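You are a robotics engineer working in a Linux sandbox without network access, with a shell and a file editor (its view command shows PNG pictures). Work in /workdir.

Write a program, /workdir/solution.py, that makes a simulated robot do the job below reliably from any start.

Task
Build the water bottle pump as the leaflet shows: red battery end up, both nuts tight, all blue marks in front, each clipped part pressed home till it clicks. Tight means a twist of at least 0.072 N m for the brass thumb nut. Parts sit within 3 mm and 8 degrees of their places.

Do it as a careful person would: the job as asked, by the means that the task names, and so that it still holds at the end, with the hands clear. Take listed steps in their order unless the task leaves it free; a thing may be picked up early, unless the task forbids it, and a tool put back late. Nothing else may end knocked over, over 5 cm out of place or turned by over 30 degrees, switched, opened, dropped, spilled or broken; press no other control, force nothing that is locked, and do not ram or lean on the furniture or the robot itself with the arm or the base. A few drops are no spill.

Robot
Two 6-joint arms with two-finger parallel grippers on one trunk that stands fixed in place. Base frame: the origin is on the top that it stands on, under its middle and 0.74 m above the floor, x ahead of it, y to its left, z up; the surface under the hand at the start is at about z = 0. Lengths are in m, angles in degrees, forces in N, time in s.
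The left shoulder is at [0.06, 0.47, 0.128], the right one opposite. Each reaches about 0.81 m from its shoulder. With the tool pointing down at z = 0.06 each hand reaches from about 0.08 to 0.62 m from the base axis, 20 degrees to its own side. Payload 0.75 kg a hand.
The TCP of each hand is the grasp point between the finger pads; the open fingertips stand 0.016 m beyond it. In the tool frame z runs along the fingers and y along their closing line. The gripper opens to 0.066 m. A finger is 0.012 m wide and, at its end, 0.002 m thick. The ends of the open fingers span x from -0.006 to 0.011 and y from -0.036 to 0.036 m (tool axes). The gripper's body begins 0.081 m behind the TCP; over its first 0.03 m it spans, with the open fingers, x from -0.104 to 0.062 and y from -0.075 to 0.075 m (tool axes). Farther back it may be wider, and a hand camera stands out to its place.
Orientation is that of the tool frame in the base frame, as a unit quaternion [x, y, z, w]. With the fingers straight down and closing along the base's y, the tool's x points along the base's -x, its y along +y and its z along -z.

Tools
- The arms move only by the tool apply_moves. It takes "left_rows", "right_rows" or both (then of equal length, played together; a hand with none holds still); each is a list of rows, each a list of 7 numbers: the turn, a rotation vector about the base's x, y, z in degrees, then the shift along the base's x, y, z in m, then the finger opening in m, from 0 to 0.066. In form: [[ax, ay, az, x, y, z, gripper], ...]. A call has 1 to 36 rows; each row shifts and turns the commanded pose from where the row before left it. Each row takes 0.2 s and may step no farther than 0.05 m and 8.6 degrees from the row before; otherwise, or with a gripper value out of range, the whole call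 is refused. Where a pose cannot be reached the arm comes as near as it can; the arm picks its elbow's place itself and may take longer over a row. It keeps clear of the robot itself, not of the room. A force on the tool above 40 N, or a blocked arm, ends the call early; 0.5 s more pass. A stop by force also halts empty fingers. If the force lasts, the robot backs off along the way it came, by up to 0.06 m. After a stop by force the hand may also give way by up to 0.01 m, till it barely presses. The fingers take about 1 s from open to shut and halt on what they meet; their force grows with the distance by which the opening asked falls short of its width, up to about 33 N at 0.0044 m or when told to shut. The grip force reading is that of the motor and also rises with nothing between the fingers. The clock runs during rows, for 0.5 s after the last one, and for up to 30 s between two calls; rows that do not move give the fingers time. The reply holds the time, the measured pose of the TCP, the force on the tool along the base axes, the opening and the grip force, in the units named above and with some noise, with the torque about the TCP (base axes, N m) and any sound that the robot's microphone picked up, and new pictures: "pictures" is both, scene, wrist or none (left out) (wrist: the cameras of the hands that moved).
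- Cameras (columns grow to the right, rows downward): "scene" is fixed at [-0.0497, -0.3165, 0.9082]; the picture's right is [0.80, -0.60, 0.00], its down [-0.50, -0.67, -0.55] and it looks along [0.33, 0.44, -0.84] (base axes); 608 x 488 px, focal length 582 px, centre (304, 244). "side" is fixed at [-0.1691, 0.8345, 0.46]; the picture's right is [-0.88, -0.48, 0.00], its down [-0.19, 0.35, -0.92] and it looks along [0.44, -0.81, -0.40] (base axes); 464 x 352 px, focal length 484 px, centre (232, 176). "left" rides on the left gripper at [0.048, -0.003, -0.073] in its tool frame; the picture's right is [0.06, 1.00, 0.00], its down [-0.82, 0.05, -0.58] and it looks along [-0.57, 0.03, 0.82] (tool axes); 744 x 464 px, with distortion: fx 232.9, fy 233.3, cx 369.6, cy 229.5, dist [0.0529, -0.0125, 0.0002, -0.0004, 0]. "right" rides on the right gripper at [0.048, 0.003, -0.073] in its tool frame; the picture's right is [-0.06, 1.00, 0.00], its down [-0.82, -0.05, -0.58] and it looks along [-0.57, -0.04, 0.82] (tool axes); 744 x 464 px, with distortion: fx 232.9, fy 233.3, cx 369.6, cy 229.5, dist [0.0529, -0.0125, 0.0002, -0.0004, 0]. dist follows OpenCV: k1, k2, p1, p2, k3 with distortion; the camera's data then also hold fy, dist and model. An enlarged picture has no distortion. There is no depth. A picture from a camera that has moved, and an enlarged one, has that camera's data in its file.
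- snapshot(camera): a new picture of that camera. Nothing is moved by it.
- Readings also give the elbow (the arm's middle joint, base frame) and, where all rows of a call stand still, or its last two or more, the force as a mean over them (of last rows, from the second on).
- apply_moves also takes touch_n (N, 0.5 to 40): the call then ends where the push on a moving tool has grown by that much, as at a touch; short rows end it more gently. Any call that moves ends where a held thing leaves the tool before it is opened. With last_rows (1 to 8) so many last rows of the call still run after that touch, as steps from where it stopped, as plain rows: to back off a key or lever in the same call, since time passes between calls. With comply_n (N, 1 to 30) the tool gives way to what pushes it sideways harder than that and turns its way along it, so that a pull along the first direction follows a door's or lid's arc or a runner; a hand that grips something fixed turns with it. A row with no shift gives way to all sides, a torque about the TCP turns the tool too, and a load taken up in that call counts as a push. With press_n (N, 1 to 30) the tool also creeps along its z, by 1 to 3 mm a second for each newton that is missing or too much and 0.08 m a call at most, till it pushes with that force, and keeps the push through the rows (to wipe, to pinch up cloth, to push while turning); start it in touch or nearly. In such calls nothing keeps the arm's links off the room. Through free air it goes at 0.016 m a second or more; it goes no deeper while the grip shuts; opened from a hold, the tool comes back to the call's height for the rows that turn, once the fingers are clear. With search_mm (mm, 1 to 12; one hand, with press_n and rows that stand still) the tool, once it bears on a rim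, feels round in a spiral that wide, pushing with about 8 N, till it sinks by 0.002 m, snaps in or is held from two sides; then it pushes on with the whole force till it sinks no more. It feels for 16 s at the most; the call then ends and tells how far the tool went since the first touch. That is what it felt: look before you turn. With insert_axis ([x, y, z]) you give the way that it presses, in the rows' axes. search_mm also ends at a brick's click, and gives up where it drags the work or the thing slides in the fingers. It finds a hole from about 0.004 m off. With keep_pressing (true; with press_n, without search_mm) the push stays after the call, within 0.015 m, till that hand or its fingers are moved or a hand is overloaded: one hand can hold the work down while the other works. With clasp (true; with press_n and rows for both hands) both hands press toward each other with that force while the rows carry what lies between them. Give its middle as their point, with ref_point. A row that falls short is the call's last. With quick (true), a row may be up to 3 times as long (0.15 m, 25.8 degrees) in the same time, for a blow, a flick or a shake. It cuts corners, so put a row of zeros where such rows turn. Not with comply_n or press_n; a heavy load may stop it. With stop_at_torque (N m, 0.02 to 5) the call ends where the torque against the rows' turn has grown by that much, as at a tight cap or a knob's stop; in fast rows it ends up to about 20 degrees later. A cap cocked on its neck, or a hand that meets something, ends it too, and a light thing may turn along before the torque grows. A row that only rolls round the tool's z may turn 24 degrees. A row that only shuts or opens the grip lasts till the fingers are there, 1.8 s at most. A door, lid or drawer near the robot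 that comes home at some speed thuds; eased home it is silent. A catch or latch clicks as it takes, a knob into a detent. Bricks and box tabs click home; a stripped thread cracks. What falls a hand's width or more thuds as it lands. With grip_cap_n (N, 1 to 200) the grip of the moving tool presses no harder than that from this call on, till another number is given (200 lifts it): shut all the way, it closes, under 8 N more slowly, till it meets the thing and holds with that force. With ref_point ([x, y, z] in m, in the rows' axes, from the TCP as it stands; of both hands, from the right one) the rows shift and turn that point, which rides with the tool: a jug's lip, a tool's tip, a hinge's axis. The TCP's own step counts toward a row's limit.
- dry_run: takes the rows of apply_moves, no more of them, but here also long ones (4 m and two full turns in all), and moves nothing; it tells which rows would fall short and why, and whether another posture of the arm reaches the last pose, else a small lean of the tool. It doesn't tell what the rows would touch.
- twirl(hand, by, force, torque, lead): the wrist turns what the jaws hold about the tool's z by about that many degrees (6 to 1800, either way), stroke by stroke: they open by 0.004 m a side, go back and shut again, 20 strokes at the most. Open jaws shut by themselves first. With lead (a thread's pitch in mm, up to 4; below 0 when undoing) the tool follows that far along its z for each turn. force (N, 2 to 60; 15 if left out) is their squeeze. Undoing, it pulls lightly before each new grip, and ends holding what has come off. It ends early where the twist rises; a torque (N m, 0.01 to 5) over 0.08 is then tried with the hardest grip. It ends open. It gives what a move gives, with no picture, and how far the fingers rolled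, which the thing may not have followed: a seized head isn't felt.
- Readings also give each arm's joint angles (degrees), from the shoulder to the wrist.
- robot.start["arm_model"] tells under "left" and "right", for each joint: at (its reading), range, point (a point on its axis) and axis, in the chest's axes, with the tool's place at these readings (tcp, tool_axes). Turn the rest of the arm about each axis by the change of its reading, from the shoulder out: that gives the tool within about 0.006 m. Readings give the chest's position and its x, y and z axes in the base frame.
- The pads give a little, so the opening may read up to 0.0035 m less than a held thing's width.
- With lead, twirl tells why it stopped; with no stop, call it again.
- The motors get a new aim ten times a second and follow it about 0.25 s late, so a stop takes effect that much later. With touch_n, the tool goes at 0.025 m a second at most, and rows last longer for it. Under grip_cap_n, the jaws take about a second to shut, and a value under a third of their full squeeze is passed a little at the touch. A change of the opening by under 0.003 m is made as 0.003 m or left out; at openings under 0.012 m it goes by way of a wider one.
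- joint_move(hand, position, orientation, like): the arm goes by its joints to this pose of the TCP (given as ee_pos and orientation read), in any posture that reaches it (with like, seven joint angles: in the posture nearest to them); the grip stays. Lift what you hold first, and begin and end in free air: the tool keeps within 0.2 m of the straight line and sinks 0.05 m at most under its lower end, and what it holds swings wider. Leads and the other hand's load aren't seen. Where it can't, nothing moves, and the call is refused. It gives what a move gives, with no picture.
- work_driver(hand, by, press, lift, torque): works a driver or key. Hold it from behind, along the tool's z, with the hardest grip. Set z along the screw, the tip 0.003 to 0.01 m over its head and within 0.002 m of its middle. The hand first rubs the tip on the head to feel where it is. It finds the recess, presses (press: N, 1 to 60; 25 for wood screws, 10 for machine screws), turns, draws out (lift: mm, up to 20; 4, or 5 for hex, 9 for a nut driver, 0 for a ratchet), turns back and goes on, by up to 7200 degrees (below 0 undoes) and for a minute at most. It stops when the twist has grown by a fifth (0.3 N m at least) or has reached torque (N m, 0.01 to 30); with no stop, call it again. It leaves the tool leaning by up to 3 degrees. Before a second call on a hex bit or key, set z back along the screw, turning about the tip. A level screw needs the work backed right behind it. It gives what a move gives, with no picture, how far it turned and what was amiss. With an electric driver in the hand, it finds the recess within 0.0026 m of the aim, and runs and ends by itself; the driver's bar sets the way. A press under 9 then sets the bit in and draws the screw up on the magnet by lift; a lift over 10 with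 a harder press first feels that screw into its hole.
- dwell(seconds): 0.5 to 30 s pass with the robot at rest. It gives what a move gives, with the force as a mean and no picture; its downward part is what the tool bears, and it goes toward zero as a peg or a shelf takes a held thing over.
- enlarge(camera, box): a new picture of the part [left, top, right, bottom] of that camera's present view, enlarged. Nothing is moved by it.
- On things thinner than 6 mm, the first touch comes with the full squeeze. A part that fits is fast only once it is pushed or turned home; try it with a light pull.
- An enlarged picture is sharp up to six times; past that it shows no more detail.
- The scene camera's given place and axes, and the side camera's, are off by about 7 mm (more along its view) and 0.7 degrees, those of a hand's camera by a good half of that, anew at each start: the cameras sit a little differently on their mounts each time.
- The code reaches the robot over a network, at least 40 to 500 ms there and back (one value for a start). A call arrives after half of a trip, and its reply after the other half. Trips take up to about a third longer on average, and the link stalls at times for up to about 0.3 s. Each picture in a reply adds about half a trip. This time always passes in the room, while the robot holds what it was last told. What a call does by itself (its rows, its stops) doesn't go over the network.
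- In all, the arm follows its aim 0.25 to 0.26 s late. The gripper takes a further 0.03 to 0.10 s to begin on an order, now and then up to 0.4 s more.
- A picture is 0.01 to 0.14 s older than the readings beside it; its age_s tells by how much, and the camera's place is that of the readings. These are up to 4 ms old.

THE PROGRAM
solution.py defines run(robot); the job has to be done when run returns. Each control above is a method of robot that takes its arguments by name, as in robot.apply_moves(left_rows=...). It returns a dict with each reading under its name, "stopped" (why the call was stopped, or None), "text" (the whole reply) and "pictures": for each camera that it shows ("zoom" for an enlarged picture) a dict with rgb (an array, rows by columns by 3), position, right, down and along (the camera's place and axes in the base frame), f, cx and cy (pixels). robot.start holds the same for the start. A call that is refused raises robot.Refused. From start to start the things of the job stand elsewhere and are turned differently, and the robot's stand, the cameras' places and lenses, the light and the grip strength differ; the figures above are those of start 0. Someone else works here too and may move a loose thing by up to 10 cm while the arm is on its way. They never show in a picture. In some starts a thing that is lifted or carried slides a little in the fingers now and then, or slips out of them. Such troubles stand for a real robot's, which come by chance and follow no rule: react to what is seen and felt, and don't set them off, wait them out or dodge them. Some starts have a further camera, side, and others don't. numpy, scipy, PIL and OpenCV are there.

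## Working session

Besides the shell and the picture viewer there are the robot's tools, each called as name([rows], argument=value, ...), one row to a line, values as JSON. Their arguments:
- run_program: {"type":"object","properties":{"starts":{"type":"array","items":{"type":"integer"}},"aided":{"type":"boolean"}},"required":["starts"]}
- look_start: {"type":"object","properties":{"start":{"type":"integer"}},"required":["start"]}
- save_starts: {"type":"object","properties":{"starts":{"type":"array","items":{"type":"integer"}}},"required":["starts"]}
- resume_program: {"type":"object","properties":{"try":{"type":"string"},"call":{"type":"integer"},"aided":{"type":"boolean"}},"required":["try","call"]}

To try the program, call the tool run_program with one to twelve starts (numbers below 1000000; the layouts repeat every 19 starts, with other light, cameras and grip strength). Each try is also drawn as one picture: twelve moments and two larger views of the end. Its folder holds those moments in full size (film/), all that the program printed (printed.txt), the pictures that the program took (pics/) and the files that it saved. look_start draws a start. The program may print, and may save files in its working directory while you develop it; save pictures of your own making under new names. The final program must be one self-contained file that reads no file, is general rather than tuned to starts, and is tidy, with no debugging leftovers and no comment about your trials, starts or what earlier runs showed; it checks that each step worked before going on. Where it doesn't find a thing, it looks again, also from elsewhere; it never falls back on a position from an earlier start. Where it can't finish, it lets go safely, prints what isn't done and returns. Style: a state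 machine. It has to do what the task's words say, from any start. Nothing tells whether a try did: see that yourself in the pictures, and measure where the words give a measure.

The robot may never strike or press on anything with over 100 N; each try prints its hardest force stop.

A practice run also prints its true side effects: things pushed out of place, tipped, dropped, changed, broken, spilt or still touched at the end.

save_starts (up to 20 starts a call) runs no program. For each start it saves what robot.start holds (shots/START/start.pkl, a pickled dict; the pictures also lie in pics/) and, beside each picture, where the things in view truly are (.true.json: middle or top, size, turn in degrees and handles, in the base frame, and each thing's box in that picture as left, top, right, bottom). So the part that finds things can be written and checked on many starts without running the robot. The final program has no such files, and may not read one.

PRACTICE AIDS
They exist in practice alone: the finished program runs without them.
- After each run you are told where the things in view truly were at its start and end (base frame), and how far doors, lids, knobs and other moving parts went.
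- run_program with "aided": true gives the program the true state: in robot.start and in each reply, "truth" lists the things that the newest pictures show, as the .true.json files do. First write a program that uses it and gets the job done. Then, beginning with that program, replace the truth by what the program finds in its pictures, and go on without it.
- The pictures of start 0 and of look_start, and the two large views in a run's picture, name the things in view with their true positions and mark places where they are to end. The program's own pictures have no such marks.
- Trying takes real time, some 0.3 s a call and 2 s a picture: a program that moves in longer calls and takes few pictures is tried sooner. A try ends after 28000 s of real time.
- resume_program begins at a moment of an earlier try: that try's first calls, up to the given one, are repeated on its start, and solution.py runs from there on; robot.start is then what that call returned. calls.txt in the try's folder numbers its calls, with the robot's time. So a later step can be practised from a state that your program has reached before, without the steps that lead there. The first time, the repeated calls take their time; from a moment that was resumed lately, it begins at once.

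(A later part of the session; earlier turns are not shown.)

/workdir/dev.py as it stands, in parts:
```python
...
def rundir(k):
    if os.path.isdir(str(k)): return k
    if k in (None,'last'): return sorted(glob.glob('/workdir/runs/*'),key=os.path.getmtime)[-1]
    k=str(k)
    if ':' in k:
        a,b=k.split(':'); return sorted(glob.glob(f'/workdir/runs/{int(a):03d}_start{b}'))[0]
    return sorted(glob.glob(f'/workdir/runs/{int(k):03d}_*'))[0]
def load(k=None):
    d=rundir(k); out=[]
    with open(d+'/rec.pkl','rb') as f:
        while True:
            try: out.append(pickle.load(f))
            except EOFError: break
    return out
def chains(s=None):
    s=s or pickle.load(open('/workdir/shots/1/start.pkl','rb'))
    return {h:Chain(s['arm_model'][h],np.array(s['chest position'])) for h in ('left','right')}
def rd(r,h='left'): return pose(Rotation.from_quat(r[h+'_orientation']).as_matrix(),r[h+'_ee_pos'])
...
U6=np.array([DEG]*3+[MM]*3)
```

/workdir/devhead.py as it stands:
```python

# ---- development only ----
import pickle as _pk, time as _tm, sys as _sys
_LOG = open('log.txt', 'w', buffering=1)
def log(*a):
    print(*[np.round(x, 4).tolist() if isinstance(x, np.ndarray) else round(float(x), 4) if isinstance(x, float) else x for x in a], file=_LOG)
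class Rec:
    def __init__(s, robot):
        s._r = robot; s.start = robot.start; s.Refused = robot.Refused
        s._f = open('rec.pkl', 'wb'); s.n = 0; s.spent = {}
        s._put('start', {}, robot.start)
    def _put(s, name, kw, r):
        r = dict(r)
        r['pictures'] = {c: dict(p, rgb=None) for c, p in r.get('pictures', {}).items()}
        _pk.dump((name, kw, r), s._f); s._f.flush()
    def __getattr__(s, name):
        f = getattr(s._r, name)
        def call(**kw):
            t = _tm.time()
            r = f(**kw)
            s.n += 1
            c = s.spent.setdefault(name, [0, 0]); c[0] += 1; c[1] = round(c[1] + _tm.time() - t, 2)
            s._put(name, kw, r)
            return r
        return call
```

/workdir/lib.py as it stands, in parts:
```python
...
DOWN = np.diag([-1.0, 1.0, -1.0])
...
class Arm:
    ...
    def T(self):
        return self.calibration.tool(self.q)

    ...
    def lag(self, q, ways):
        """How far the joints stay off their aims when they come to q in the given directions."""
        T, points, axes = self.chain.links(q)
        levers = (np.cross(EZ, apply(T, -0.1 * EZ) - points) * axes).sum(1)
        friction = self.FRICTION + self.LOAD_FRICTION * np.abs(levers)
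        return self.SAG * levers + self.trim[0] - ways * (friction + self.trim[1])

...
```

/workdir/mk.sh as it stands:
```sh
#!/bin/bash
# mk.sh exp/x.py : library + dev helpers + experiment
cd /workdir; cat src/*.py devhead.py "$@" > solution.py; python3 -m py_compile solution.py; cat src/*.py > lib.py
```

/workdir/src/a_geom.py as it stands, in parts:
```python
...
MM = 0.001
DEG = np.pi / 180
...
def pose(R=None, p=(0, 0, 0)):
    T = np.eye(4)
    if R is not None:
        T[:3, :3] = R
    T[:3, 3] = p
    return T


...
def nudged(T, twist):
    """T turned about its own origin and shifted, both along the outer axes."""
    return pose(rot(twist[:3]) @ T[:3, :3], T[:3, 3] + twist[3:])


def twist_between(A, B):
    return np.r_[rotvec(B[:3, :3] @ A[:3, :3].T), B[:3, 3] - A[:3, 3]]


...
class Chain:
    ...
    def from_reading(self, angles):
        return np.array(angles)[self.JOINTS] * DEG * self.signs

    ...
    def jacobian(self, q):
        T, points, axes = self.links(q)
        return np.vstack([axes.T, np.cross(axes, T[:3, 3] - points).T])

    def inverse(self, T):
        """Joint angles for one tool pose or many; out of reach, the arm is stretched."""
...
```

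run_program(starts=[2,3])

```text
start 2: the program ran to its end; ended at 292 s after 181 calls; force stops 0; side effects: none; picture: runs/008_start2/film.png
truly, at the start (base frame, m): red valve middle [0.284, 0.089, 0.017], turned -16.0 degrees; blue battery middle [0.296, 0.21, 0.042], turned -46.0 degrees; white spacer middle [0.31, 0.25, 0.043], turned -90.0 degrees; white spacer middle [0.31, 0.31, 0.043], turned -90.0 degrees; green circuit board middle [0.395, 0.25, 0.027], turned -90.0 degrees; blue lamp ring middle [0.352, -0.177, 0.013], turned 150.0 degrees; pump head middle [0.253, 0.183, 0.02], turned 93.0 degrees; pump motor middle [0.231, 0.431, 0.012], turned -140.0 degrees; brass thumb nut middle [0.24, -0.015, 0.014], turned -90.0 degrees; brass thumb nut middle [0.238, -0.114, 0.014], turned -102.0 degrees; black pump shell middle [0.447, -0.019, 0.038], turned -28.0 degrees; grey pump lid middle [0.32, -0.05, 0.022], turned -90.0 degrees; silver key middle [0.167, -0.127, 0.008], turned 61.0 degrees; steel spout middle [0.469, -0.115, 0.011], turned 142.0 degrees; pump base middle [0.345, 0.085, 0.067], turned -90.0 degrees; pump parts board middle [0.325, 0.085, 0.026], turned -90.0 degrees
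truly, at the end (base frame, m): red valve middle [0.284, 0.089, 0.017], turned -16.0 degrees; blue battery middle [0.296, 0.21, 0.042], turned -46.0 degrees; white spacer middle [0.31, 0.25, 0.043], turned -90.0 degrees; white spacer middle [0.31, 0.31, 0.043], turned -90.0 degrees; green circuit board middle [0.395, 0.25, 0.027], turned -90.0 degrees; blue lamp ring middle [0.352, -0.177, 0.013], turned 150.0 degrees; pump head middle [0.253, 0.183, 0.02], turned 93.0 degrees; pump motor middle [0.231, 0.431, 0.012], turned -140.0 degrees; brass thumb nut middle [0.24, -0.015, 0.014], turned -90.0 degrees; brass thumb nut middle [0.238, -0.114, 0.014], turned -102.0 degrees; black pump shell middle [0.447, -0.019, 0.038], turned -28.0 degrees; grey pump lid middle [0.32, -0.05, 0.022], turned -90.0 degrees; silver key middle [0.167, -0.127, 0.008], turned 61.0 degrees; steel spout middle [0.469, -0.115, 0.011], turned 142.0 degrees; pump base middle [0.345, 0.085, 0.067], turned -90.0 degrees; pump parts board middle [0.325, 0.085, 0.026], turned -90.0 degrees

start 3: the program ran to its end; ended at 288 s after 181 calls; force stops 0; side effects: none; picture: runs/008_start3/film.png
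truly, at the start (base frame, m): red valve middle [0.394, 0.338, 0.017], turned -26.0 degrees; blue battery middle [0.328, 0.196, 0.042], turned 158.0 degrees; white spacer middle [0.31, 0.25, 0.043], turned -90.0 degrees; white spacer middle [0.31, 0.31, 0.043], turned -90.0 degrees; green circuit board middle [0.395, 0.25, 0.027], turned -90.0 degrees; blue lamp ring middle [0.146, -0.161, 0.004], turned 96.0 degrees; pump head middle [0.355, 0.365, 0.02], turned 75.0 degrees; pump motor middle [0.262, 0.137, 0.021], turned -40.0 degrees; brass thumb nut middle [0.24, -0.015, 0.014], turned -90.0 degrees; brass thumb nut middle [0.24, -0.07, 0.014], turned -90.0 degrees; black pump shell middle [0.415, -0.016, 0.038], turned 169.0 degrees; grey pump lid middle [0.304, -0.076, 0.022], turned 100.0 degrees; silver key middle [0.215, -0.138, 0.017], turned 42.0 degrees; steel spout middle [0.401, -0.114, 0.016], turned 142.0 degrees; green staff t-shirt middle [0.588, 0.398, 0.048], its own corners (two of the hem, then the upper outer ends) [[0.682, 0.406, 0.008], [0.578, 0.378, 0.006], [0.668, 0.527, 0.016], [0.657, 0.338, 0.005]], the middle of its top edge [0.477, 0.43, 0.008], 12% lying open; tea towel middle [0.291, 0.532, 0.02], its own corners [[0.404, 0.457, 0.029], [0.404, 0.606, 0.005], [0.19, 0.606, 0.005], [0.182, 0.461, 0.024]], 25% lying open
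truly, at the end (base frame, m): red valve middle [0.394, 0.338, 0.017], turned -26.0 degrees; blue battery middle [0.328, 0.196, 0.042], turned 158.0 degrees; white spacer middle [0.31, 0.25, 0.043], turned -90.0 degrees; white spacer middle [0.31, 0.31, 0.043], turned -90.0 degrees; green circuit board middle [0.395, 0.25, 0.027], turned -90.0 degrees; blue lamp ring middle [0.146, -0.161, 0.004], turned 96.0 degrees; pump head middle [0.355, 0.365, 0.02], turned 75.0 degrees; pump motor middle [0.262, 0.137, 0.021], turned -40.0 degrees; brass thumb nut middle [0.24, -0.015, 0.014], turned -90.0 degrees; brass thumb nut middle [0.24, -0.07, 0.014], turned -90.0 degrees; black pump shell middle [0.415, -0.016, 0.038], turned 169.0 degrees; grey pump lid middle [0.304, -0.076, 0.022], turned 100.0 degrees; silver key middle [0.215, -0.138, 0.017], turned 42.0 degrees; steel spout middle [0.401, -0.114, 0.016], turned 142.0 degrees; pump base middle [0.345, 0.085, 0.067], turned -90.0 degrees; pump parts board middle [0.325, 0.085, 0.026], turned -90.0 degrees
```

```bash
cd /workdir && cat runs/008*/log.txt
```

```text
[0.1, -1.1, 0.4] [0.5, -0.8, 0.2] 1 [-0.2, -0.2, -0.0, 0.1, -0.3, -0.1] [-0.9, -0.6, -3.0] [0.2, 0.1, 0.5]
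[0.3, 0.0, 0.9] [0.3, 0.2, 0.7] 9 [0.0, -0.3, 0.1, 0.3, 0.0, 1.7] [-0.5, -0.1, -1.1] [-0.3, 0.9, -2.5]
[0.4, 0.0, -0.4] [-0.2, 0.4, -0.3] 3 [-0.1, 0.1, -0.1, -0.1, 0.2, 0.2] [0.6, -1.2, 0.5] [0.6, -1.2, -1.1]
[-0.2, 0.1, -0.6] [0.1, -1.6, -0.3] 9 [-0.1, -0.1, -0.1, 0.1, -0.8, 0.0] [0.5, -0.7, 0.2] [1.0, -0.8, 0.0]
[0.1, 1.5, -1.4] [-0.3, -1.0, -0.2] 9 [0.1, 0.2, -0.0, 0.2, 0.1, -0.2] [0.7, 0.3, 3.0] [-0.6, 0.0, 1.0]
[-0.6, 0.0, -1.0] [-0.4, 0.4, 1.1] 7 [-0.2, 0.1, -0.1, 0.1, -0.3, -0.1] [1.6, -1.2, 0.6] [2.7, -0.4, -0.1]
[0.6, 2.3, -2.6] [0.5, -1.0, 1.2] 9 [-0.4, -0.0, 0.1, 0.6, 0.3, 2.5] [-0.2, -0.8, 2.8] [-0.1, -0.8, 1.1]
[-0.6, 1.1, -1.3] [-0.2, -1.1, 2.6] 9 [-0.3, 0.0, -0.1, 0.5, -0.6, 0.1] [0.5, -0.2, 0.6] [-0.4, -0.5, -1.0]
[-0.6, 0.2, -1.6] [0.1, -0.8, 1.1] 9 [0.4, 0.2, 0.2, 0.5, 0.6, -1.8] [0.1, -0.8, 4.0] [0.1, -1.2, 0.5]
[0.0, 0.4, 0.6] [1.7, -0.0, 3.8] 9 [0.2, 0.1, 0.1, -0.3, 1.1, 0.2] [-0.3, -0.2, -1.2] [-0.1, -0.0, 1.7]
[0.2, -0.5, 1.5] [-0.7, -0.4, 1.3] 7 [0.1, 0.1, -0.1, -0.1, 0.1, 0.5] [0.4, 0.3, 2.6] [-0.4, -0.6, 2.0]
[-0.3, 0.1, -0.0] [0.5, -0.1, 1.2] 9 [-0.3, -0.2, -0.0, 0.3, -0.6, -0.1] [0.0, -1.4, -0.1] [0.8, -1.3, 2.0]
[-1.6, 1.7, 0.1] [1.0, -1.1, 1.1] 9 [0.1, 0.3, 0.1, -0.3, 1.1, 0.0] [-0.3, 0.0, 2.2] [-0.4, -0.9, 0.0]
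[-1.4, 0.9, -0.1] [0.2, -0.1, 0.5] 0 [-0.1, 0.0, -0.1, 0.2, -0.1, 0.5] [0.4, 0.1, -0.1] [0.1, -0.1, -0.3]
[[0.27, 0.05, -0.16, -0.1, -0.18, 0.26], [0.06, -0.06, -0.12, 0.06, -0.01, 0.15]] {'joint_move': [2, 0.88], 'apply_moves': [179, 170.53]}
[0.3, -1.5, 0.9] [0.3, -0.7, -0.6] 2 [0.1, 0.0, -0.0, -0.2, 0.0, -0.6] [-0.5, -0.2, 0.1] [0.5, -0.9, 3.7]
[1.6, -1.1, 0.2] [0.3, -0.3, 1.1] 9 [0.2, 0.0, 0.1, 0.1, 0.7, 1.1] [0.5, -1.5, 2.0] [0.6, -1.4, 2.2]
[0.7, -0.9, 0.6] [0.8, -1.2, 0.6] 9 [0.2, 0.0, -0.1, -0.0, -0.2, -1.5] [-0.2, -1.1, 0.5] [0.6, -0.5, 0.5]
[0.1, -1.9, 0.7] [-0.8, -1.9, -3.4] 2 [-0.1, 0.1, 0.0, 0.0, 0.1, -0.6] [-1.1, 0.0, 1.0] [-0.3, -0.1, 2.1]
[0.6, -3.2, 1.3] [0.3, 0.0, 2.0] 9 [0.5, 0.3, -0.2, -0.7, 1.9, -0.3] [0.1, -1.0, 1.7] [0.3, 0.1, -1.1]
[0.3, -2.2, 1.4] [-0.8, 0.2, -2.2] 9 [-0.1, -0.1, 0.0, 0.1, -0.3, -0.8] [-0.7, -0.4, -2.6] [-0.2, 0.2, -1.8]
[-1.0, -0.6, 1.4] [0.9, -0.8, 2.4] 9 [-0.1, -0.2, 0.1, 0.5, 0.5, 2.1] [-0.7, -0.7, 1.3] [0.7, 0.6, -2.3]
[-0.3, -1.4, 1.3] [-0.2, -0.2, 1.4] 9 [0.1, -0.1, -0.0, 0.1, -0.3, -1.3] [1.4, -0.5, 1.4] [0.0, -1.7, 1.4]
[-0.2, -1.4, 0.4] [1.3, -2.6, 0.8] 9 [-0.2, -0.0, 0.0, 0.0, -0.3, 1.1] [0.0, -0.3, 0.2] [0.0, -0.7, 0.2]
[-0.1, -1.2, -1.6] [-0.7, 0.2, -0.1] 2 [0.1, 0.1, 0.1, 0.2, 0.3, -0.3] [-1.3, -0.0, 0.2] [-1.6, 0.3, -2.1]
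[-1.5, -1.5, -2.2] [0.3, 0.7, 0.3] 9 [-0.0, -0.3, 0.1, 1.1, -0.3, 0.8] [0.9, -0.6, -0.2] [1.6, -1.4, 2.0]
[0.1, 1.6, -1.7] [-0.3, -0.8, -0.7] 9 [-0.1, -0.1, -0.0, 0.4, -1.0, 0.2] [0.0, -1.5, -1.4] [0.7, 0.4, -1.8]
[-0.5, 1.0, -0.5] [0.8, -0.2, -2.6] 3 [0.0, 0.1, -0.2, 0.0, -0.3, 0.2] [0.3, -0.4, 0.3] [0.7, -0.7, 1.5]
[-0.7, 1.7, -1.0] [0.5, -0.1, -1.3] 9 [-0.1, -0.1, -0.1, 0.1, -0.1, -0.3] [1.1, -0.9, 0.8] [2.1, -2.2, 1.2]
[[-0.02, 0.34, -0.44, 0.05, 0.18, -0.18], [0.04, 0.11, -0.19, -0.1, 0.0, 0.16]] {'joint_move': [2, 0.88], 'apply_moves': [179, 165.4]}
```

```bash
cd /workdir && cat > t8.py <<'E'
from dev import *
C=chains()
class A(Arm):
    def __init__(s,c): s.chain=c;s.trim=np.zeros((2,6))
for h,c in C.items():
  E=[]
  for run in ('7:2','7:3','7:24'):
    O=pickle.load(open(rundir(run)+'/out.pkl','rb'));a=A(c)
    B=[o for o in O if o[0]=='big' and np.abs(o[2][h]-o[1][h]).min()>1.5*DEG]
    e=np.array([c.jacobian(Q[h])@(c.inverse(rd(r,h))-Q[h]-a.lag(Q[h],np.sign(Q[h]-q0[h])))/U6 for t,q0,Q,r in B]);print(run,h,len(e),e.mean(0),e.std(0));E.append(e)
  n=min(map(len,E))
  print(np.hstack([e[:14] for e in E]))
E
python3 t8.py; cat > t9.py <<'E'
from dev import *
R=load('8:2');c=chains(R[0][2])['left'];h='left';p=None
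for n,kw,r in R[:36]:
    if n=='joint_move' and kw['hand']==h: cmd=pose(Rotation.from_quat(kw['orientation']).as_matrix(),kw['position'])
    if n=='apply_moves' and h+'_rows' in kw:
        for row in kw[h+'_rows']: cmd=nudged(cmd,np.array(row[:6])*([DEG]*3+[1]*3))
        q=c.from_reading(r['left_joint angles']);a=c.inverse(cmd)
        if p is not None: print(len(kw[h+'_rows']),(a-p[1])/DEG,(q-p[0])/DEG,(q-a)/DEG,r['left_contact_force'])
        p=q,a
E
python3 t9.py
```

```text
7:2 left 38 [-0.13 -0.23  0.    0.93  1.92 -0.38] [0.22 0.22 0.18 0.69 0.7  0.9 ]
7:3 left 38 [-0.14 -0.26  0.01  0.8   2.03 -0.2 ] [0.18 0.19 0.19 1.07 1.13 1.44]
7:24 left 38 [-0.11 -0.21  0.17  1.27  1.48 -0.19] [0.23 0.16 0.18 1.07 0.84 0.92]
[[-0.01 -0.67  0.19  1.92  1.53 -0.62 -0.23 -0.47  0.36  2.47  2.96  0.77 -0.07 -0.34  0.45  2.7   0.54  0.21]
 [-0.39 -0.56  0.32  0.77  3.61  0.65 -0.38 -0.41  0.2   1.66  3.1   0.64  0.04 -0.47  0.14  1.19  2.8   0.47]
 [ 0.05  0.2   0.19  1.9   2.09 -2.39 -0.05  0.06  0.16  1.54  2.03 -0.61 -0.13 -0.    0.63  1.79  1.8  -1.29]
 [-0.4   0.06  0.19  2.13  1.52 -0.12 -0.28 -0.02  0.45  0.28  3.54 -1.42 -0.3  -0.14  0.17  2.7   1.12  1.39]
 [-0.36 -0.17 -0.07  1.02  1.58 -0.43 -0.4  -0.25 -0.33  0.78  1.52  0.97 -0.23 -0.19  0.12  2.42  0.76 -0.4 ]
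 [-0.01 -0.41  0.05  1.65  2.27 -0.85  0.02 -0.18  0.08  2.66  2.67 -2.06 -0.13 -0.38 -0.06  0.11  1.44 -1.84]
 [-0.28 -0.38 -0.28 -0.29  1.47 -0.2  -0.25 -0.28 -0.26  0.3   0.77 -0.79 -0.18 -0.24  0.23  0.9   1.47  0.4 ]
 [-0.57 -0.03  0.02  0.12  1.84 -0.25 -0.74 -0.2   0.15  0.71  1.06  0.66 -0.85 -0.12  0.3   0.21  0.53  0.07]
 [-0.16 -0.25 -0.19  1.29  1.47 -0.11 -0.28 -0.   -0.14 -1.23  2.38 -0.43 -0.4  -0.21  0.24  1.17  0.18  0.48]
 [ 0.04 -0.29  0.02  0.68  1.79 -1.95  0.05 -0.15 -0.06  0.54  2.02 -0.97  0.15 -0.25 -0.2   0.98  2.48 -1.75]
 [-0.02  0.03 -0.24  0.57  1.   -0.88 -0.18 -0.15 -0.07  0.45 -0.28 -0.86 -0.06 -0.12  0.02  3.24  0.59  0.76]
 [ 0.34  0.06 -0.07  1.67  2.04 -0.28 -0.    0.08  0.06  0.62  2.71 -2.28  0.1   0.03  0.05  1.69  1.63 -0.77]
 [ 0.2  -0.19  0.21  1.27  1.65  0.77 -0.13 -0.36  0.14  1.39  2.04 -0.13  0.28 -0.25  0.32  2.28 -0.42  0.6 ]
 [-0.51 -0.14  0.06  1.52  0.11  1.43 -0.24 -0.22 -0.03  1.51 -1.03 -0.19 -0.36  0.02  0.07  2.18  1.88  0.2 ]]
7:2 right 39 [ 0.04 -0.24 -0.01  1.2   0.49  0.1 ] [0.18 0.21 0.18 0.51 0.64 0.86]
7:3 right 39 [ 0.04 -0.2   0.02  1.19  0.41  0.09] [0.15 0.23 0.15 1.07 1.01 1.22]
7:24 right 39 [ 0.07 -0.18  0.02  1.05  0.63  0.32] [0.19 0.21 0.2  0.92 0.79 1.03]
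[[ 0.11 -0.04  0.15  1.55  0.36 -0.77  0.05  0.26  0.01  2.28 -0.46 -0.53 -0.05  0.01 -0.04  1.93  1.06 -1.38]
 [-0.   -0.31 -0.08  1.68  0.29 -0.57 -0.12 -0.23  0.05  0.7  -1.78 -1.52 -0.02 -0.16 -0.2   1.46  1.05  0.21]
 [ 0.1   0.18  0.09  1.44  1.08 -1.21  0.11  0.05  0.2   2.7   0.52 -2.65 -0.23 -0.01  0.1   0.7  -0.84 -0.85]
 [-0.   -0.34 -0.07  1.61  0.96 -0.52  0.01 -0.21  0.07  2.44 -0.2  -0.87  0.11  0.02  0.13  0.22 -0.06 -1.26]
 [ 0.48 -0.34  0.17  1.34  0.3  -0.15  0.24 -0.31  0.08  0.95 -0.2   0.58  0.31 -0.51 -0.19  2.21  1.25  0.46]
 [ 0.   -0.2   0.08  0.97  0.01 -0.19 -0.02 -0.34  0.11  0.25  0.84 -1.84 -0.13 -0.41  0.26  2.63 -0.71  0.59]
 [ 0.35 -0.33 -0.25  1.62 -1.05  1.79  0.16 -0.58  0.18  1.01  1.15  1.61  0.45 -0.29 -0.21  1.09  0.52  2.5 ]
 [ 0.27 -0.36 -0.06  1.4   0.62  1.07  0.13 -0.59 -0.1   2.59  0.41  1.98  0.3  -0.47 -0.31  0.01  2.51  0.35]
 [ 0.07 -0.55 -0.11  0.88  0.07  1.28  0.28 -0.39  0.13  0.98  1.3  -0.29  0.2  -0.48 -0.05  1.35  0.46  1.99]
 [ 0.41 -0.3   0.01  1.49  1.04  1.41  0.18 -0.18 -0.06 -1.44  1.48  0.36  0.21 -0.18 -0.17  0.18  0.75 -0.03]
 [ 0.02  0.08  0.06  0.48  0.59  0.11 -0.17 -0.45  0.17  1.19  1.19  0.48  0.12 -0.31  0.17  0.25  1.48  0.5 ]
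 [-0.16 -0.61 -0.32  2.04  0.32  0.25  0.17 -0.22 -0.17  0.87  1.25 -0.29 -0.02 -0.4   0.15  2.3   0.31  0.94]
 [-0.2  -0.27  0.12  0.52  0.98 -1.23  0.22 -0.06  0.12  0.35  1.41 -1.17  0.2   0.05  0.23 -0.32  1.7   0.66]
 [ 0.1  -0.46  0.08  0.82  0.28  1.93 -0.07 -0.52  0.14 -0.01 -0.23  2.7   0.29 -0.41 -0.03 -1.09  0.88  1.99]]
8 [ 0.   -2.24  7.05  0.4  -5.65  0.  ] [ 0.  -0.6  5.8  0.1 -5.   0. ] [ 0.36  2.41 -0.59 -0.3   0.72  0.34] [5.3, -7.6, 1.4]
3 [ 0.28 -0.2   0.36 -0.22 -0.26  0.28] [ 0.  -0.7  1.2  0.  -1.1  0. ] [ 0.07  1.92  0.25 -0.08 -0.12  0.06] [3.7, -7.3, 1.2]
4 [-0.01  1.69  0.72 -0.18 -0.64 -0.32] [-0.1  0.3  0.9 -0.2 -0.7 -0.2] [-0.02  0.52  0.42 -0.1  -0.18  0.18] [-0.9, 1.9, 0.2]
4 [ 0.   -1.72  1.22  0.41 -1.18  0.54] [ 0.1 -0.1  0.7  0.3 -0.8  0.3] [ 0.08  2.14 -0.09 -0.21  0.2  -0.06] [5.8, -7.7, 2.5]
8 [  7.6  -18.1   19.64  -0.    -1.25   7.32] [  7.4 -18.6  20.    0.   -1.6   7.4] [-0.12  1.64  0.27 -0.21 -0.15  0.02] [3.9, -4.9, 1.7]
20 [ -5.    11.37 -16.94  -0.2    6.15 109.32] [ -4.5  10.1 -16.1   0.    6.2 109. ] [ 0.38  0.37  1.1  -0.   -0.11 -0.3 ] [-3.9, 5.1, -1.9]
8 [ 0.   -1.88  6.54 -0.   -5.41  0.  ] [-0.1 -0.4  5.5  0.1 -5.2  0. ] [ 0.28  1.85  0.06  0.1   0.1  -0.3 ] [4.4, -6.3, 1.0]
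3 [-0.04  1.49 -0.52  0.04  0.07 -0.31] [ 0.   0.   0.  -0.1 -0.2  0. ] [ 0.32  0.36  0.58 -0.04 -0.17  0.01] [-0.4, 0.6, 0.5]
4 [ 0.31  0.27 -0.76 -0.08  0.38 -0.02] [ 0.   0.5 -0.5 -0.2  0.4  0. ] [ 0.01  0.59  0.85 -0.16 -0.14  0.04] [-4.1, 5.1, -2.9]
3 [-0.   -1.62  1.11  0.24 -0.09 -0.01] [ 0.  -0.3  0.3  0.   0.2  0.1] [ 0.01  1.91  0.03 -0.4   0.14  0.14] [4.7, -5.8, 0.6]
3 [-0.03  1.5  -0.44  0.12 -0.3  -0.03] [ 0.   0.   0.   0.4 -0.5 -0.1] [ 0.04  0.41  0.48 -0.13 -0.06  0.07] [-0.9, 2.1, 0.4]
4 [ 0.04  0.04 -0.02 -0.55  0.34  0.04] [ 0.   0.2  0.  -0.3  0.3  0. ] [ 0.    0.58  0.5   0.12 -0.1   0.03] [-1.4, 1.8, -0.2]
4 [-0.04 -1.56  0.02  0.5   0.01 -0.04] [ 0.  -0.1  0.   0.2  0.3  0.1] [ 0.04  2.04  0.48 -0.18  0.19  0.17] [1.7, -3.7, -1.0]
4 [-0.3   0.01 -0.09 -0.21 -0.15  0.03] [ 0.  -0.2  0.  -0.1 -0.4 -0.1] [ 0.34  1.82  0.57 -0.07 -0.07  0.04] [3.1, -3.7, -0.7]
3 [ 0.31  1.47  0.09  0.16  0.01 -0.01] [-0.1  0.   0.   0.3 -0.1  0. ] [-0.07  0.35  0.49  0.07 -0.17  0.05] [-1.0, 1.2, 1.3]
4 [-0.08 -0.74  0.56 -0.24  0.11 -0.07] [ 0.1  0.   0.3 -0.2  0.2  0. ] [ 0.1   1.09  0.23  0.12 -0.08  0.12] [1.9, -1.8, 1.0]
3 [ 0.05  0.02 -1.07  0.2  -0.14  0.05] [ 0.   0.  -0.5  0.2  0.2  0. ] [0.05 1.08 0.8  0.12 0.26 0.07] [-2.1, 3.1, -2.2]
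5 [ 0.34  0.74  1.75 -0.29 -0.78  0.43] [ 0.   0.   1.3 -0.3 -1.2  0. ] [-0.29  0.34  0.35  0.11 -0.16 -0.36] [0.8, -0.9, 1.2]
4 [-0.    0.02  1.11  0.07 -1.13  0.  ] [ 0.   0.   1.4  0.  -1.3  0.1] [-0.29  0.32  0.64  0.04 -0.33 -0.26] [-1.4, 0.4, 0.1]
8 [  8.49 -17.32  14.24  -0.     2.06   8.49] [  8.5 -16.1  13.5  -0.1   2.5   8.5] [-0.28  1.54 -0.1  -0.06  0.11 -0.25] [5.0, -4.6, 1.3]
19 [  -9.58   18.78  -22.81    0.07    4.26 -117.75] [  -9.    17.7  -21.7    0.2    4.  -116.9] [ 0.3   0.46  1.01  0.07 -0.15  0.61] [-4.0, 6.5, -2.9]
8 [ 0.62 -1.7   6.08 -0.15 -5.08  0.  ] [ 0.1 -0.3  5.3 -0.3 -4.9 -0.1] [-0.21  1.86  0.22 -0.09  0.03  0.51] [5.2, -6.0, 1.7]
3 [-0.27  0.68 -0.34 -0.01 -0.16  0.39] [0. 0. 0. 0. 0. 0.] [ 0.05  1.18  0.56 -0.08  0.18  0.12] [-1.5, 1.4, -1.2]
3 [-0.01 -0.05  0.06 -0.   -0.16 -0.01] [ 0.   0.  -0.1  0.   0.1  0. ] [ 0.06  1.22  0.4  -0.08  0.44  0.13] [-3.3, 4.3, -2.6]
3 [-0.01  0.02 -0.11 -0.   -0.11 -0.01] [ 0.   0.   0.   0.  -0.1  0. ] [ 0.07  1.2   0.51 -0.08  0.45  0.13] [-0.5, 0.9, -1.3]
4 [-0.33  0.83  1.07  0.16 -0.65 -0.49] [ 0.   0.1  0.5  0.  -0.9  0. ] [ 0.4   0.48 -0.06 -0.23  0.2   0.63] [0.9, 0.2, 2.4]
5 [-0.   -0.68  1.08  0.   -1.12  0.  ] [ 0.   0.1  1.4  0.  -1.4  0. ] [ 0.4   1.26  0.26 -0.23 -0.07  0.63] [4.1, -4.0, 1.9]
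8 [  8.89 -16.92  15.01  -0.     1.94   9.01] [  8.2 -16.4  14.6   0.1   2.1   8.2] [-0.29  1.77 -0.15 -0.13  0.09 -0.19] [4.1, -5.1, 1.6]
13 [ -8.41  16.33 -18.39   0.     2.35 -68.75] [ -7.8  15.1 -17.3   0.    2.2 -67.9] [ 0.32  0.55  0.93 -0.13 -0.07  0.66] [-3.8, 4.7, -1.5]
8 [ 0.3   0.07  5.53 -0.05 -5.21  0.  ] [ 0.   0.   4.8 -0.1 -5.2 -0.1] [ 0.02  0.48  0.2  -0.18 -0.06  0.56] [-0.6, 0.6, 2.1]
4 [-0.01 -0.7  -0.42  0.09  0.46  0.41] [ 0.  -0.1  0.   0.3  0.1  0. ] [ 0.03  1.08  0.62  0.04 -0.42  0.15] [3.7, -3.0, 0.2]
```

```bash
cd /workdir && cat > exp/quant.py <<'E'
def run(robot):
    robot=Rec(robot); s=robot.start
    def jm(h,T): robot.joint_move(hand=h,position=T[:3,3].tolist(),orientation=Rotation.from_matrix(T[:3,:3]).as_quat().tolist())
    jm('right',pose(DOWN,[.42,-.47,.2]));jm('left',pose(DOWN,[.345,.12,.22]))
    rd=lambda r,h: pose(Rotation.from_quat(r[h+'_orientation']).as_matrix(),r[h+'_ee_pos'])
    U=np.array([1,1,1,MM,MM,MM])
    def series(l,r_,n,pre,rows=1):
        l,r_=np.array(l)*U,np.array(r_)*U
        r0=robot.apply_moves(left_rows=[[*(l*pre),.066]]*2+[[0]*6+[.066]]*3,right_rows=[[*(r_*pre),.066]]*2+[[0]*6+[.066]]*3)
        R=[robot.apply_moves(left_rows=[[*(l/rows),.066]]*rows,right_rows=[[*(r_/rows),.066]]*rows) for i in range(n)]
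        for h,d in (('left',l),('right',r_)):
            log(h,d/U,rows);D=np.array([twist_between(rd(r0,h),rd(r,h))/([DEG]*3+[MM]*3) for r in R])
            for k in range(6):
                if np.abs(D[:,k]).max()>.15: log('  ',k,' '.join(f'{x:.1f}' for x in D[:,k]))
    series([0,0,.05,0,0,0],[0,0,0,0,0,-.15],40,40)
    series([0,0,0,.12,.09,0],[0,.05,0,0,0,0],40,40)
    series([0,0,.7,0,0,0],[0,0,0,1.3,0,0],16,4)
    series([0,0,1.3,0,0,0],[0,0,0,0,1.3,0],16,4)
E
./mk.sh exp/quant.py
```

```text
(no output)
```

run_program(starts=[3])

```text
start 3: the program ran to its end; ended at 95 s after 118 calls; force stops 0; side effects: none; picture: runs/009_start3/film.png
truly, at the start (base frame, m): red valve middle [0.394, 0.338, 0.017], turned -26.0 degrees; blue battery middle [0.328, 0.196, 0.042], turned 158.0 degrees; white spacer middle [0.31, 0.25, 0.043], turned -90.0 degrees; white spacer middle [0.31, 0.31, 0.043], turned -90.0 degrees; green circuit board middle [0.395, 0.25, 0.027], turned -90.0 degrees; blue lamp ring middle [0.146, -0.161, 0.004], turned 96.0 degrees; pump head middle [0.355, 0.365, 0.02], turned 75.0 degrees; pump motor middle [0.262, 0.137, 0.021], turned -40.0 degrees; brass thumb nut middle [0.24, -0.015, 0.014], turned -90.0 degrees; brass thumb nut middle [0.24, -0.07, 0.014], turned -90.0 degrees; black pump shell middle [0.415, -0.016, 0.038], turned 169.0 degrees; grey pump lid middle [0.304, -0.076, 0.022], turned 100.0 degrees; silver key middle [0.215, -0.138, 0.017], turned 42.0 degrees; steel spout middle [0.401, -0.114, 0.016], turned 142.0 degrees; green staff t-shirt middle [0.588, 0.398, 0.048], its own corners (two of the hem, then the upper outer ends) [[0.682, 0.406, 0.008], [0.578, 0.378, 0.006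], [0.668, 0.527, 0.016], [0.657, 0.338, 0.005]], the middle of its top edge [0.477, 0.43, 0.008], 12% lying open; tea towel middle [0.291, 0.532, 0.02], its own corners [[0.404, 0.457, 0.029], [0.404, 0.606, 0.005], [0.19, 0.606, 0.005], [0.182, 0.461, 0.024]], 25% lying open
truly, at the end (base frame, m): red valve middle [0.394, 0.338, 0.017], turned -26.0 degrees; blue battery middle [0.328, 0.196, 0.042], turned 158.0 degrees; white spacer middle [0.31, 0.25, 0.043], turned -90.0 degrees; white spacer middle [0.31, 0.31, 0.043], turned -90.0 degrees; green circuit board middle [0.395, 0.25, 0.027], turned -90.0 degrees; blue lamp ring middle [0.146, -0.161, 0.004], turned 96.0 degrees; pump head middle [0.355, 0.365, 0.02], turned 75.0 degrees; pump motor middle [0.262, 0.137, 0.021], turned -40.0 degrees; brass thumb nut middle [0.24, -0.015, 0.014], turned -90.0 degrees; brass thumb nut middle [0.24, -0.07, 0.014], turned -90.0 degrees; black pump shell middle [0.415, -0.016, 0.038], turned 169.0 degrees; grey pump lid middle [0.304, -0.076, 0.022], turned 100.0 degrees; silver key middle [0.215, -0.138, 0.017], turned 42.0 degrees; steel spout middle [0.401, -0.114, 0.016], turned 142.0 degrees; pump base middle [0.345, 0.085, 0.067], turned -90.0 degrees; pump parts board middle [0.325, 0.085, 0.026], turned -90.0 degrees
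```

```bash
cd /workdir && cat runs/009*/log.txt
```

```text
left [0.0, 0.0, 0.05, 0.0, 0.0, 0.0] 1
   0 0.0 0.0 0.0 -0.1 -0.1 -0.2 -0.2 -0.2 -0.2 -0.2 -0.2 -0.2 -0.2 -0.2 -0.2 -0.2 -0.2 -0.2 -0.2 -0.2 -0.2 -0.2 -0.2 0.1 0.1 0.1 -0.2 -0.2 -0.2 -0.1 -0.2 -0.2 -0.2 -0.2 -0.2 -0.2 -0.2 -0.2 -0.2 -0.2
   1 0.0 0.0 0.0 -0.1 -0.1 -0.2 -0.0 -0.0 -0.0 -0.0 -0.0 -0.0 0.1 -0.0 -0.0 -0.0 -0.0 -0.1 -0.1 -0.1 -0.1 -0.1 -0.1 0.1 0.1 0.1 -0.1 -0.1 -0.1 -0.1 -0.1 -0.3 -0.3 -0.3 -0.1 -0.1 -0.1 -0.1 -0.1 -0.1
   2 0.0 0.0 0.0 0.1 0.1 0.2 0.3 0.3 0.3 0.3 0.3 0.3 0.3 0.8 0.8 0.9 0.9 1.0 1.0 1.0 1.0 1.0 1.0 1.4 1.4 1.4 1.6 1.6 1.6 1.6 1.6 1.6 1.6 1.7 1.9 1.9 1.9 1.9 1.9 1.9
   3 0.0 0.0 0.0 0.3 0.3 0.8 0.3 0.3 0.3 0.3 -0.1 -0.1 -0.2 0.5 0.5 0.5 0.5 0.5 0.5 0.5 0.5 0.5 0.5 -0.1 0.4 0.5 1.5 1.5 1.5 1.5 1.6 1.6 1.6 1.6 1.0 1.0 1.3 1.3 1.3 1.3
   4 0.0 0.0 0.0 -0.4 -0.4 -1.2 -1.1 -1.1 -1.1 -1.1 -0.4 -0.4 -0.4 -1.1 -1.1 -1.1 -1.1 -1.1 -1.1 -1.1 -1.1 -1.1 -1.1 0.4 -0.3 -0.4 -1.3 -1.3 -1.4 -1.4 -1.5 -1.6 -1.6 -1.6 -1.4 -1.4 -1.7 -1.7 -1.7 -1.7
   5 0.0 0.0 0.0 0.0 0.0 0.1 0.1 0.1 0.1 0.1 -0.1 -0.1 -0.1 0.2 0.2 0.2 0.2 0.2 0.2 0.2 0.2 0.2 0.2 0.5 -0.2 -0.2 -0.1 -0.1 -0.1 -0.1 -0.1 -0.1 -0.1 -0.1 -0.1 -0.1 -0.1 -0.1 -0.1 -0.1
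right [0.0, 0.0, 0.0, 0.0, 0.0, -0.15] 1
   1 0.0 0.0 0.0 0.0 0.0 0.0 0.0 0.1 0.1 0.1 0.1 0.1 0.1 0.1 0.1 0.1 0.1 0.1 0.1 0.1 0.1 0.1 0.1 0.1 0.3 0.3 0.5 0.5 0.5 0.5 0.5 0.2 0.2 0.2 0.2 0.2 0.2 0.2 0.3 0.3
   3 0.0 0.0 -0.1 -0.1 0.7 0.7 0.7 0.9 0.9 0.9 0.9 0.9 0.9 0.9 0.9 0.9 0.9 0.9 0.9 0.9 0.9 0.9 1.0 1.0 0.1 0.0 -0.2 -0.2 -0.2 -0.2 -0.2 0.3 0.3 0.3 0.4 0.4 0.5 0.5 0.0 0.0
   5 0.0 0.0 0.0 0.0 -1.1 -1.1 -1.1 -2.5 -2.5 -2.5 -2.5 -2.5 -2.5 -2.5 -2.5 -2.5 -2.5 -3.1 -3.2 -3.2 -3.2 -3.2 -3.4 -3.5 -5.2 -5.4 -5.4 -5.4 -5.4 -5.4 -5.4 -5.4 -5.4 -5.4 -5.6 -5.6 -5.6 -5.6 -5.9 -5.9
left [0.0, 0.0, 0.0, 0.12, 0.09, 0.0] 1
   3 0.0 -0.2 -0.2 -0.2 0.6 0.7 0.6 0.6 0.6 0.7 0.7 0.7 0.7 0.7 1.7 1.7 1.7 1.7 1.7 1.7 1.8 1.8 1.8 1.8 1.8 2.1 2.2 2.2 2.4 3.5 3.5 3.5 3.5 3.5 3.5 3.5 3.5 3.6 4.2 4.2
   4 0.0 0.2 0.2 0.2 1.1 1.1 1.1 1.1 1.1 1.2 1.2 1.2 1.2 1.2 1.8 1.8 1.8 1.8 1.8 1.8 1.9 1.9 1.9 1.9 1.9 1.8 1.8 1.8 2.0 3.1 3.1 3.1 3.1 3.1 3.1 3.1 3.1 2.9 3.5 3.5
right [0.0, 0.05, 0.0, 0.0, 0.0, 0.0] 1
   1 0.0 0.0 0.0 0.0 0.0 0.0 0.0 0.0 0.0 0.6 0.6 0.6 0.6 0.7 0.7 0.7 0.7 0.7 0.7 0.7 1.3 1.4 1.4 1.4 1.4 1.4 1.3 1.3 1.3 1.3 1.3 1.3 1.7 1.7 1.7 1.7 1.7 1.7 1.7 1.7
   3 0.0 0.0 0.0 0.0 0.0 0.0 0.0 0.5 0.5 -0.5 -0.5 -0.5 -0.5 -0.2 -0.1 -0.1 -0.1 -0.1 -0.1 -0.1 -1.1 -0.9 -0.9 -0.9 -0.8 -0.8 -0.7 -0.7 -0.7 -0.7 -0.7 -0.7 -0.6 -0.1 0.0 0.0 0.0 0.0 -0.2 -0.2
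   4 0.0 0.0 0.0 0.0 0.0 0.0 0.0 -0.1 -0.2 0.0 0.0 0.0 0.0 0.0 0.0 0.0 0.0 0.0 0.1 0.1 0.0 -0.1 -0.1 -0.1 -0.2 -0.2 -0.2 -0.2 -0.2 -0.2 -0.2 -0.2 -0.2 -0.2 -0.4 -0.4 -0.3 -0.3 -0.3 -0.3
   5 0.0 0.0 0.0 0.1 0.1 0.1 0.1 0.5 0.5 0.6 0.6 0.6 0.6 1.3 0.8 0.8 0.8 0.8 0.8 0.8 1.1 0.4 0.4 0.4 0.4 0.4 0.4 0.4 0.4 0.4 0.4 0.4 -0.3 0.0 0.3 0.3 0.3 0.3 0.3 0.3
left [0.0, 0.0, 0.7, 0.0, 0.0, 0.0] 1
   0 -0.3 0.1 -0.2 0.1 0.0 0.0 0.2 -0.2 0.1 -0.0 -0.0 0.1 -0.0 0.2 -0.1 -0.0
   1 -0.2 0.1 -0.0 0.1 0.1 -0.0 -0.1 -0.2 -0.2 -0.2 -0.3 -0.1 -0.1 -0.2 -0.1 -0.2
   2 0.7 1.4 2.0 3.0 3.2 4.2 4.8 5.4 6.5 7.0 7.7 8.2 9.2 10.0 10.4 11.5
   3 0.2 -0.8 0.1 -0.6 -0.4 0.3 0.6 0.7 0.5 0.6 1.0 0.0 0.3 0.4 0.3 0.7
   4 -0.9 0.8 -0.1 1.2 0.7 0.6 1.1 -0.1 0.6 0.1 0.5 0.9 0.4 0.9 -0.1 -0.1
   5 0.0 0.2 0.0 0.0 0.0 0.1 0.2 0.4 0.5 0.5 0.5 0.7 0.8 1.0 1.4 1.0
right [0.0, 0.0, 0.0, 1.3, 0.0, 0.0] 1
   3 2.0 2.6 4.3 5.6 7.0 7.9 8.0 10.9 11.6 12.3 14.0 14.6 14.7 16.5 18.1 19.6
   4 0.1 0.3 0.1 0.1 0.4 0.2 0.2 0.2 0.3 0.1 0.2 0.3 0.3 0.1 0.4 0.2
   5 0.0 0.8 0.6 1.6 1.6 0.8 0.8 0.4 0.3 0.2 -0.2 0.7 0.5 0.5 0.3 0.0
left [0.0, 0.0, 1.3, 0.0, 0.0, 0.0] 1
   0 0.1 -0.1 -0.2 0.1 -0.0 -0.2 -0.0 0.1 0.3 0.0 0.4 0.4 0.3 0.2 0.4 0.3
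   1 0.0 -0.3 -0.2 0.1 -0.3 -0.1 -0.2 -0.2 -0.0 -0.2 -0.1 -0.0 -0.3 -0.1 -0.3 -0.2
   2 1.3 2.6 3.7 5.2 6.6 7.6 9.1 10.4 11.8 12.9 14.5 15.5 17.3 18.3 19.5 21.0
   3 0.0 1.0 0.7 -0.2 0.8 0.4 0.5 0.3 -0.3 0.4 0.0 -0.6 0.5 0.0 0.1 0.0
   4 0.6 -0.4 -0.6 0.3 -0.3 -0.7 -0.3 -0.2 0.3 -0.3 0.3 0.6 0.1 -0.2 0.2 0.1
   5 -0.2 -0.1 -1.2 -0.9 -0.9 -0.9 -0.9 -0.9 -0.9 -1.0 -1.2 -1.0 -1.2 -1.2 -1.2 -1.1
right [0.0, 0.0, 0.0, 0.0, 1.3, 0.0] 1
   3 0.9 0.9 0.8 0.7 0.4 0.4 0.5 0.6 0.5 0.2 0.6 0.9 0.7 0.5 0.3 0.6
   4 0.9 2.7 4.5 5.7 7.2 7.9 9.6 10.8 12.0 13.3 13.7 15.7 16.9 18.5 20.1 21.2
   5 -0.3 0.2 0.2 0.1 0.1 0.0 0.0 0.6 0.6 0.6 0.5 0.4 0.5 0.4 0.7 1.4
```

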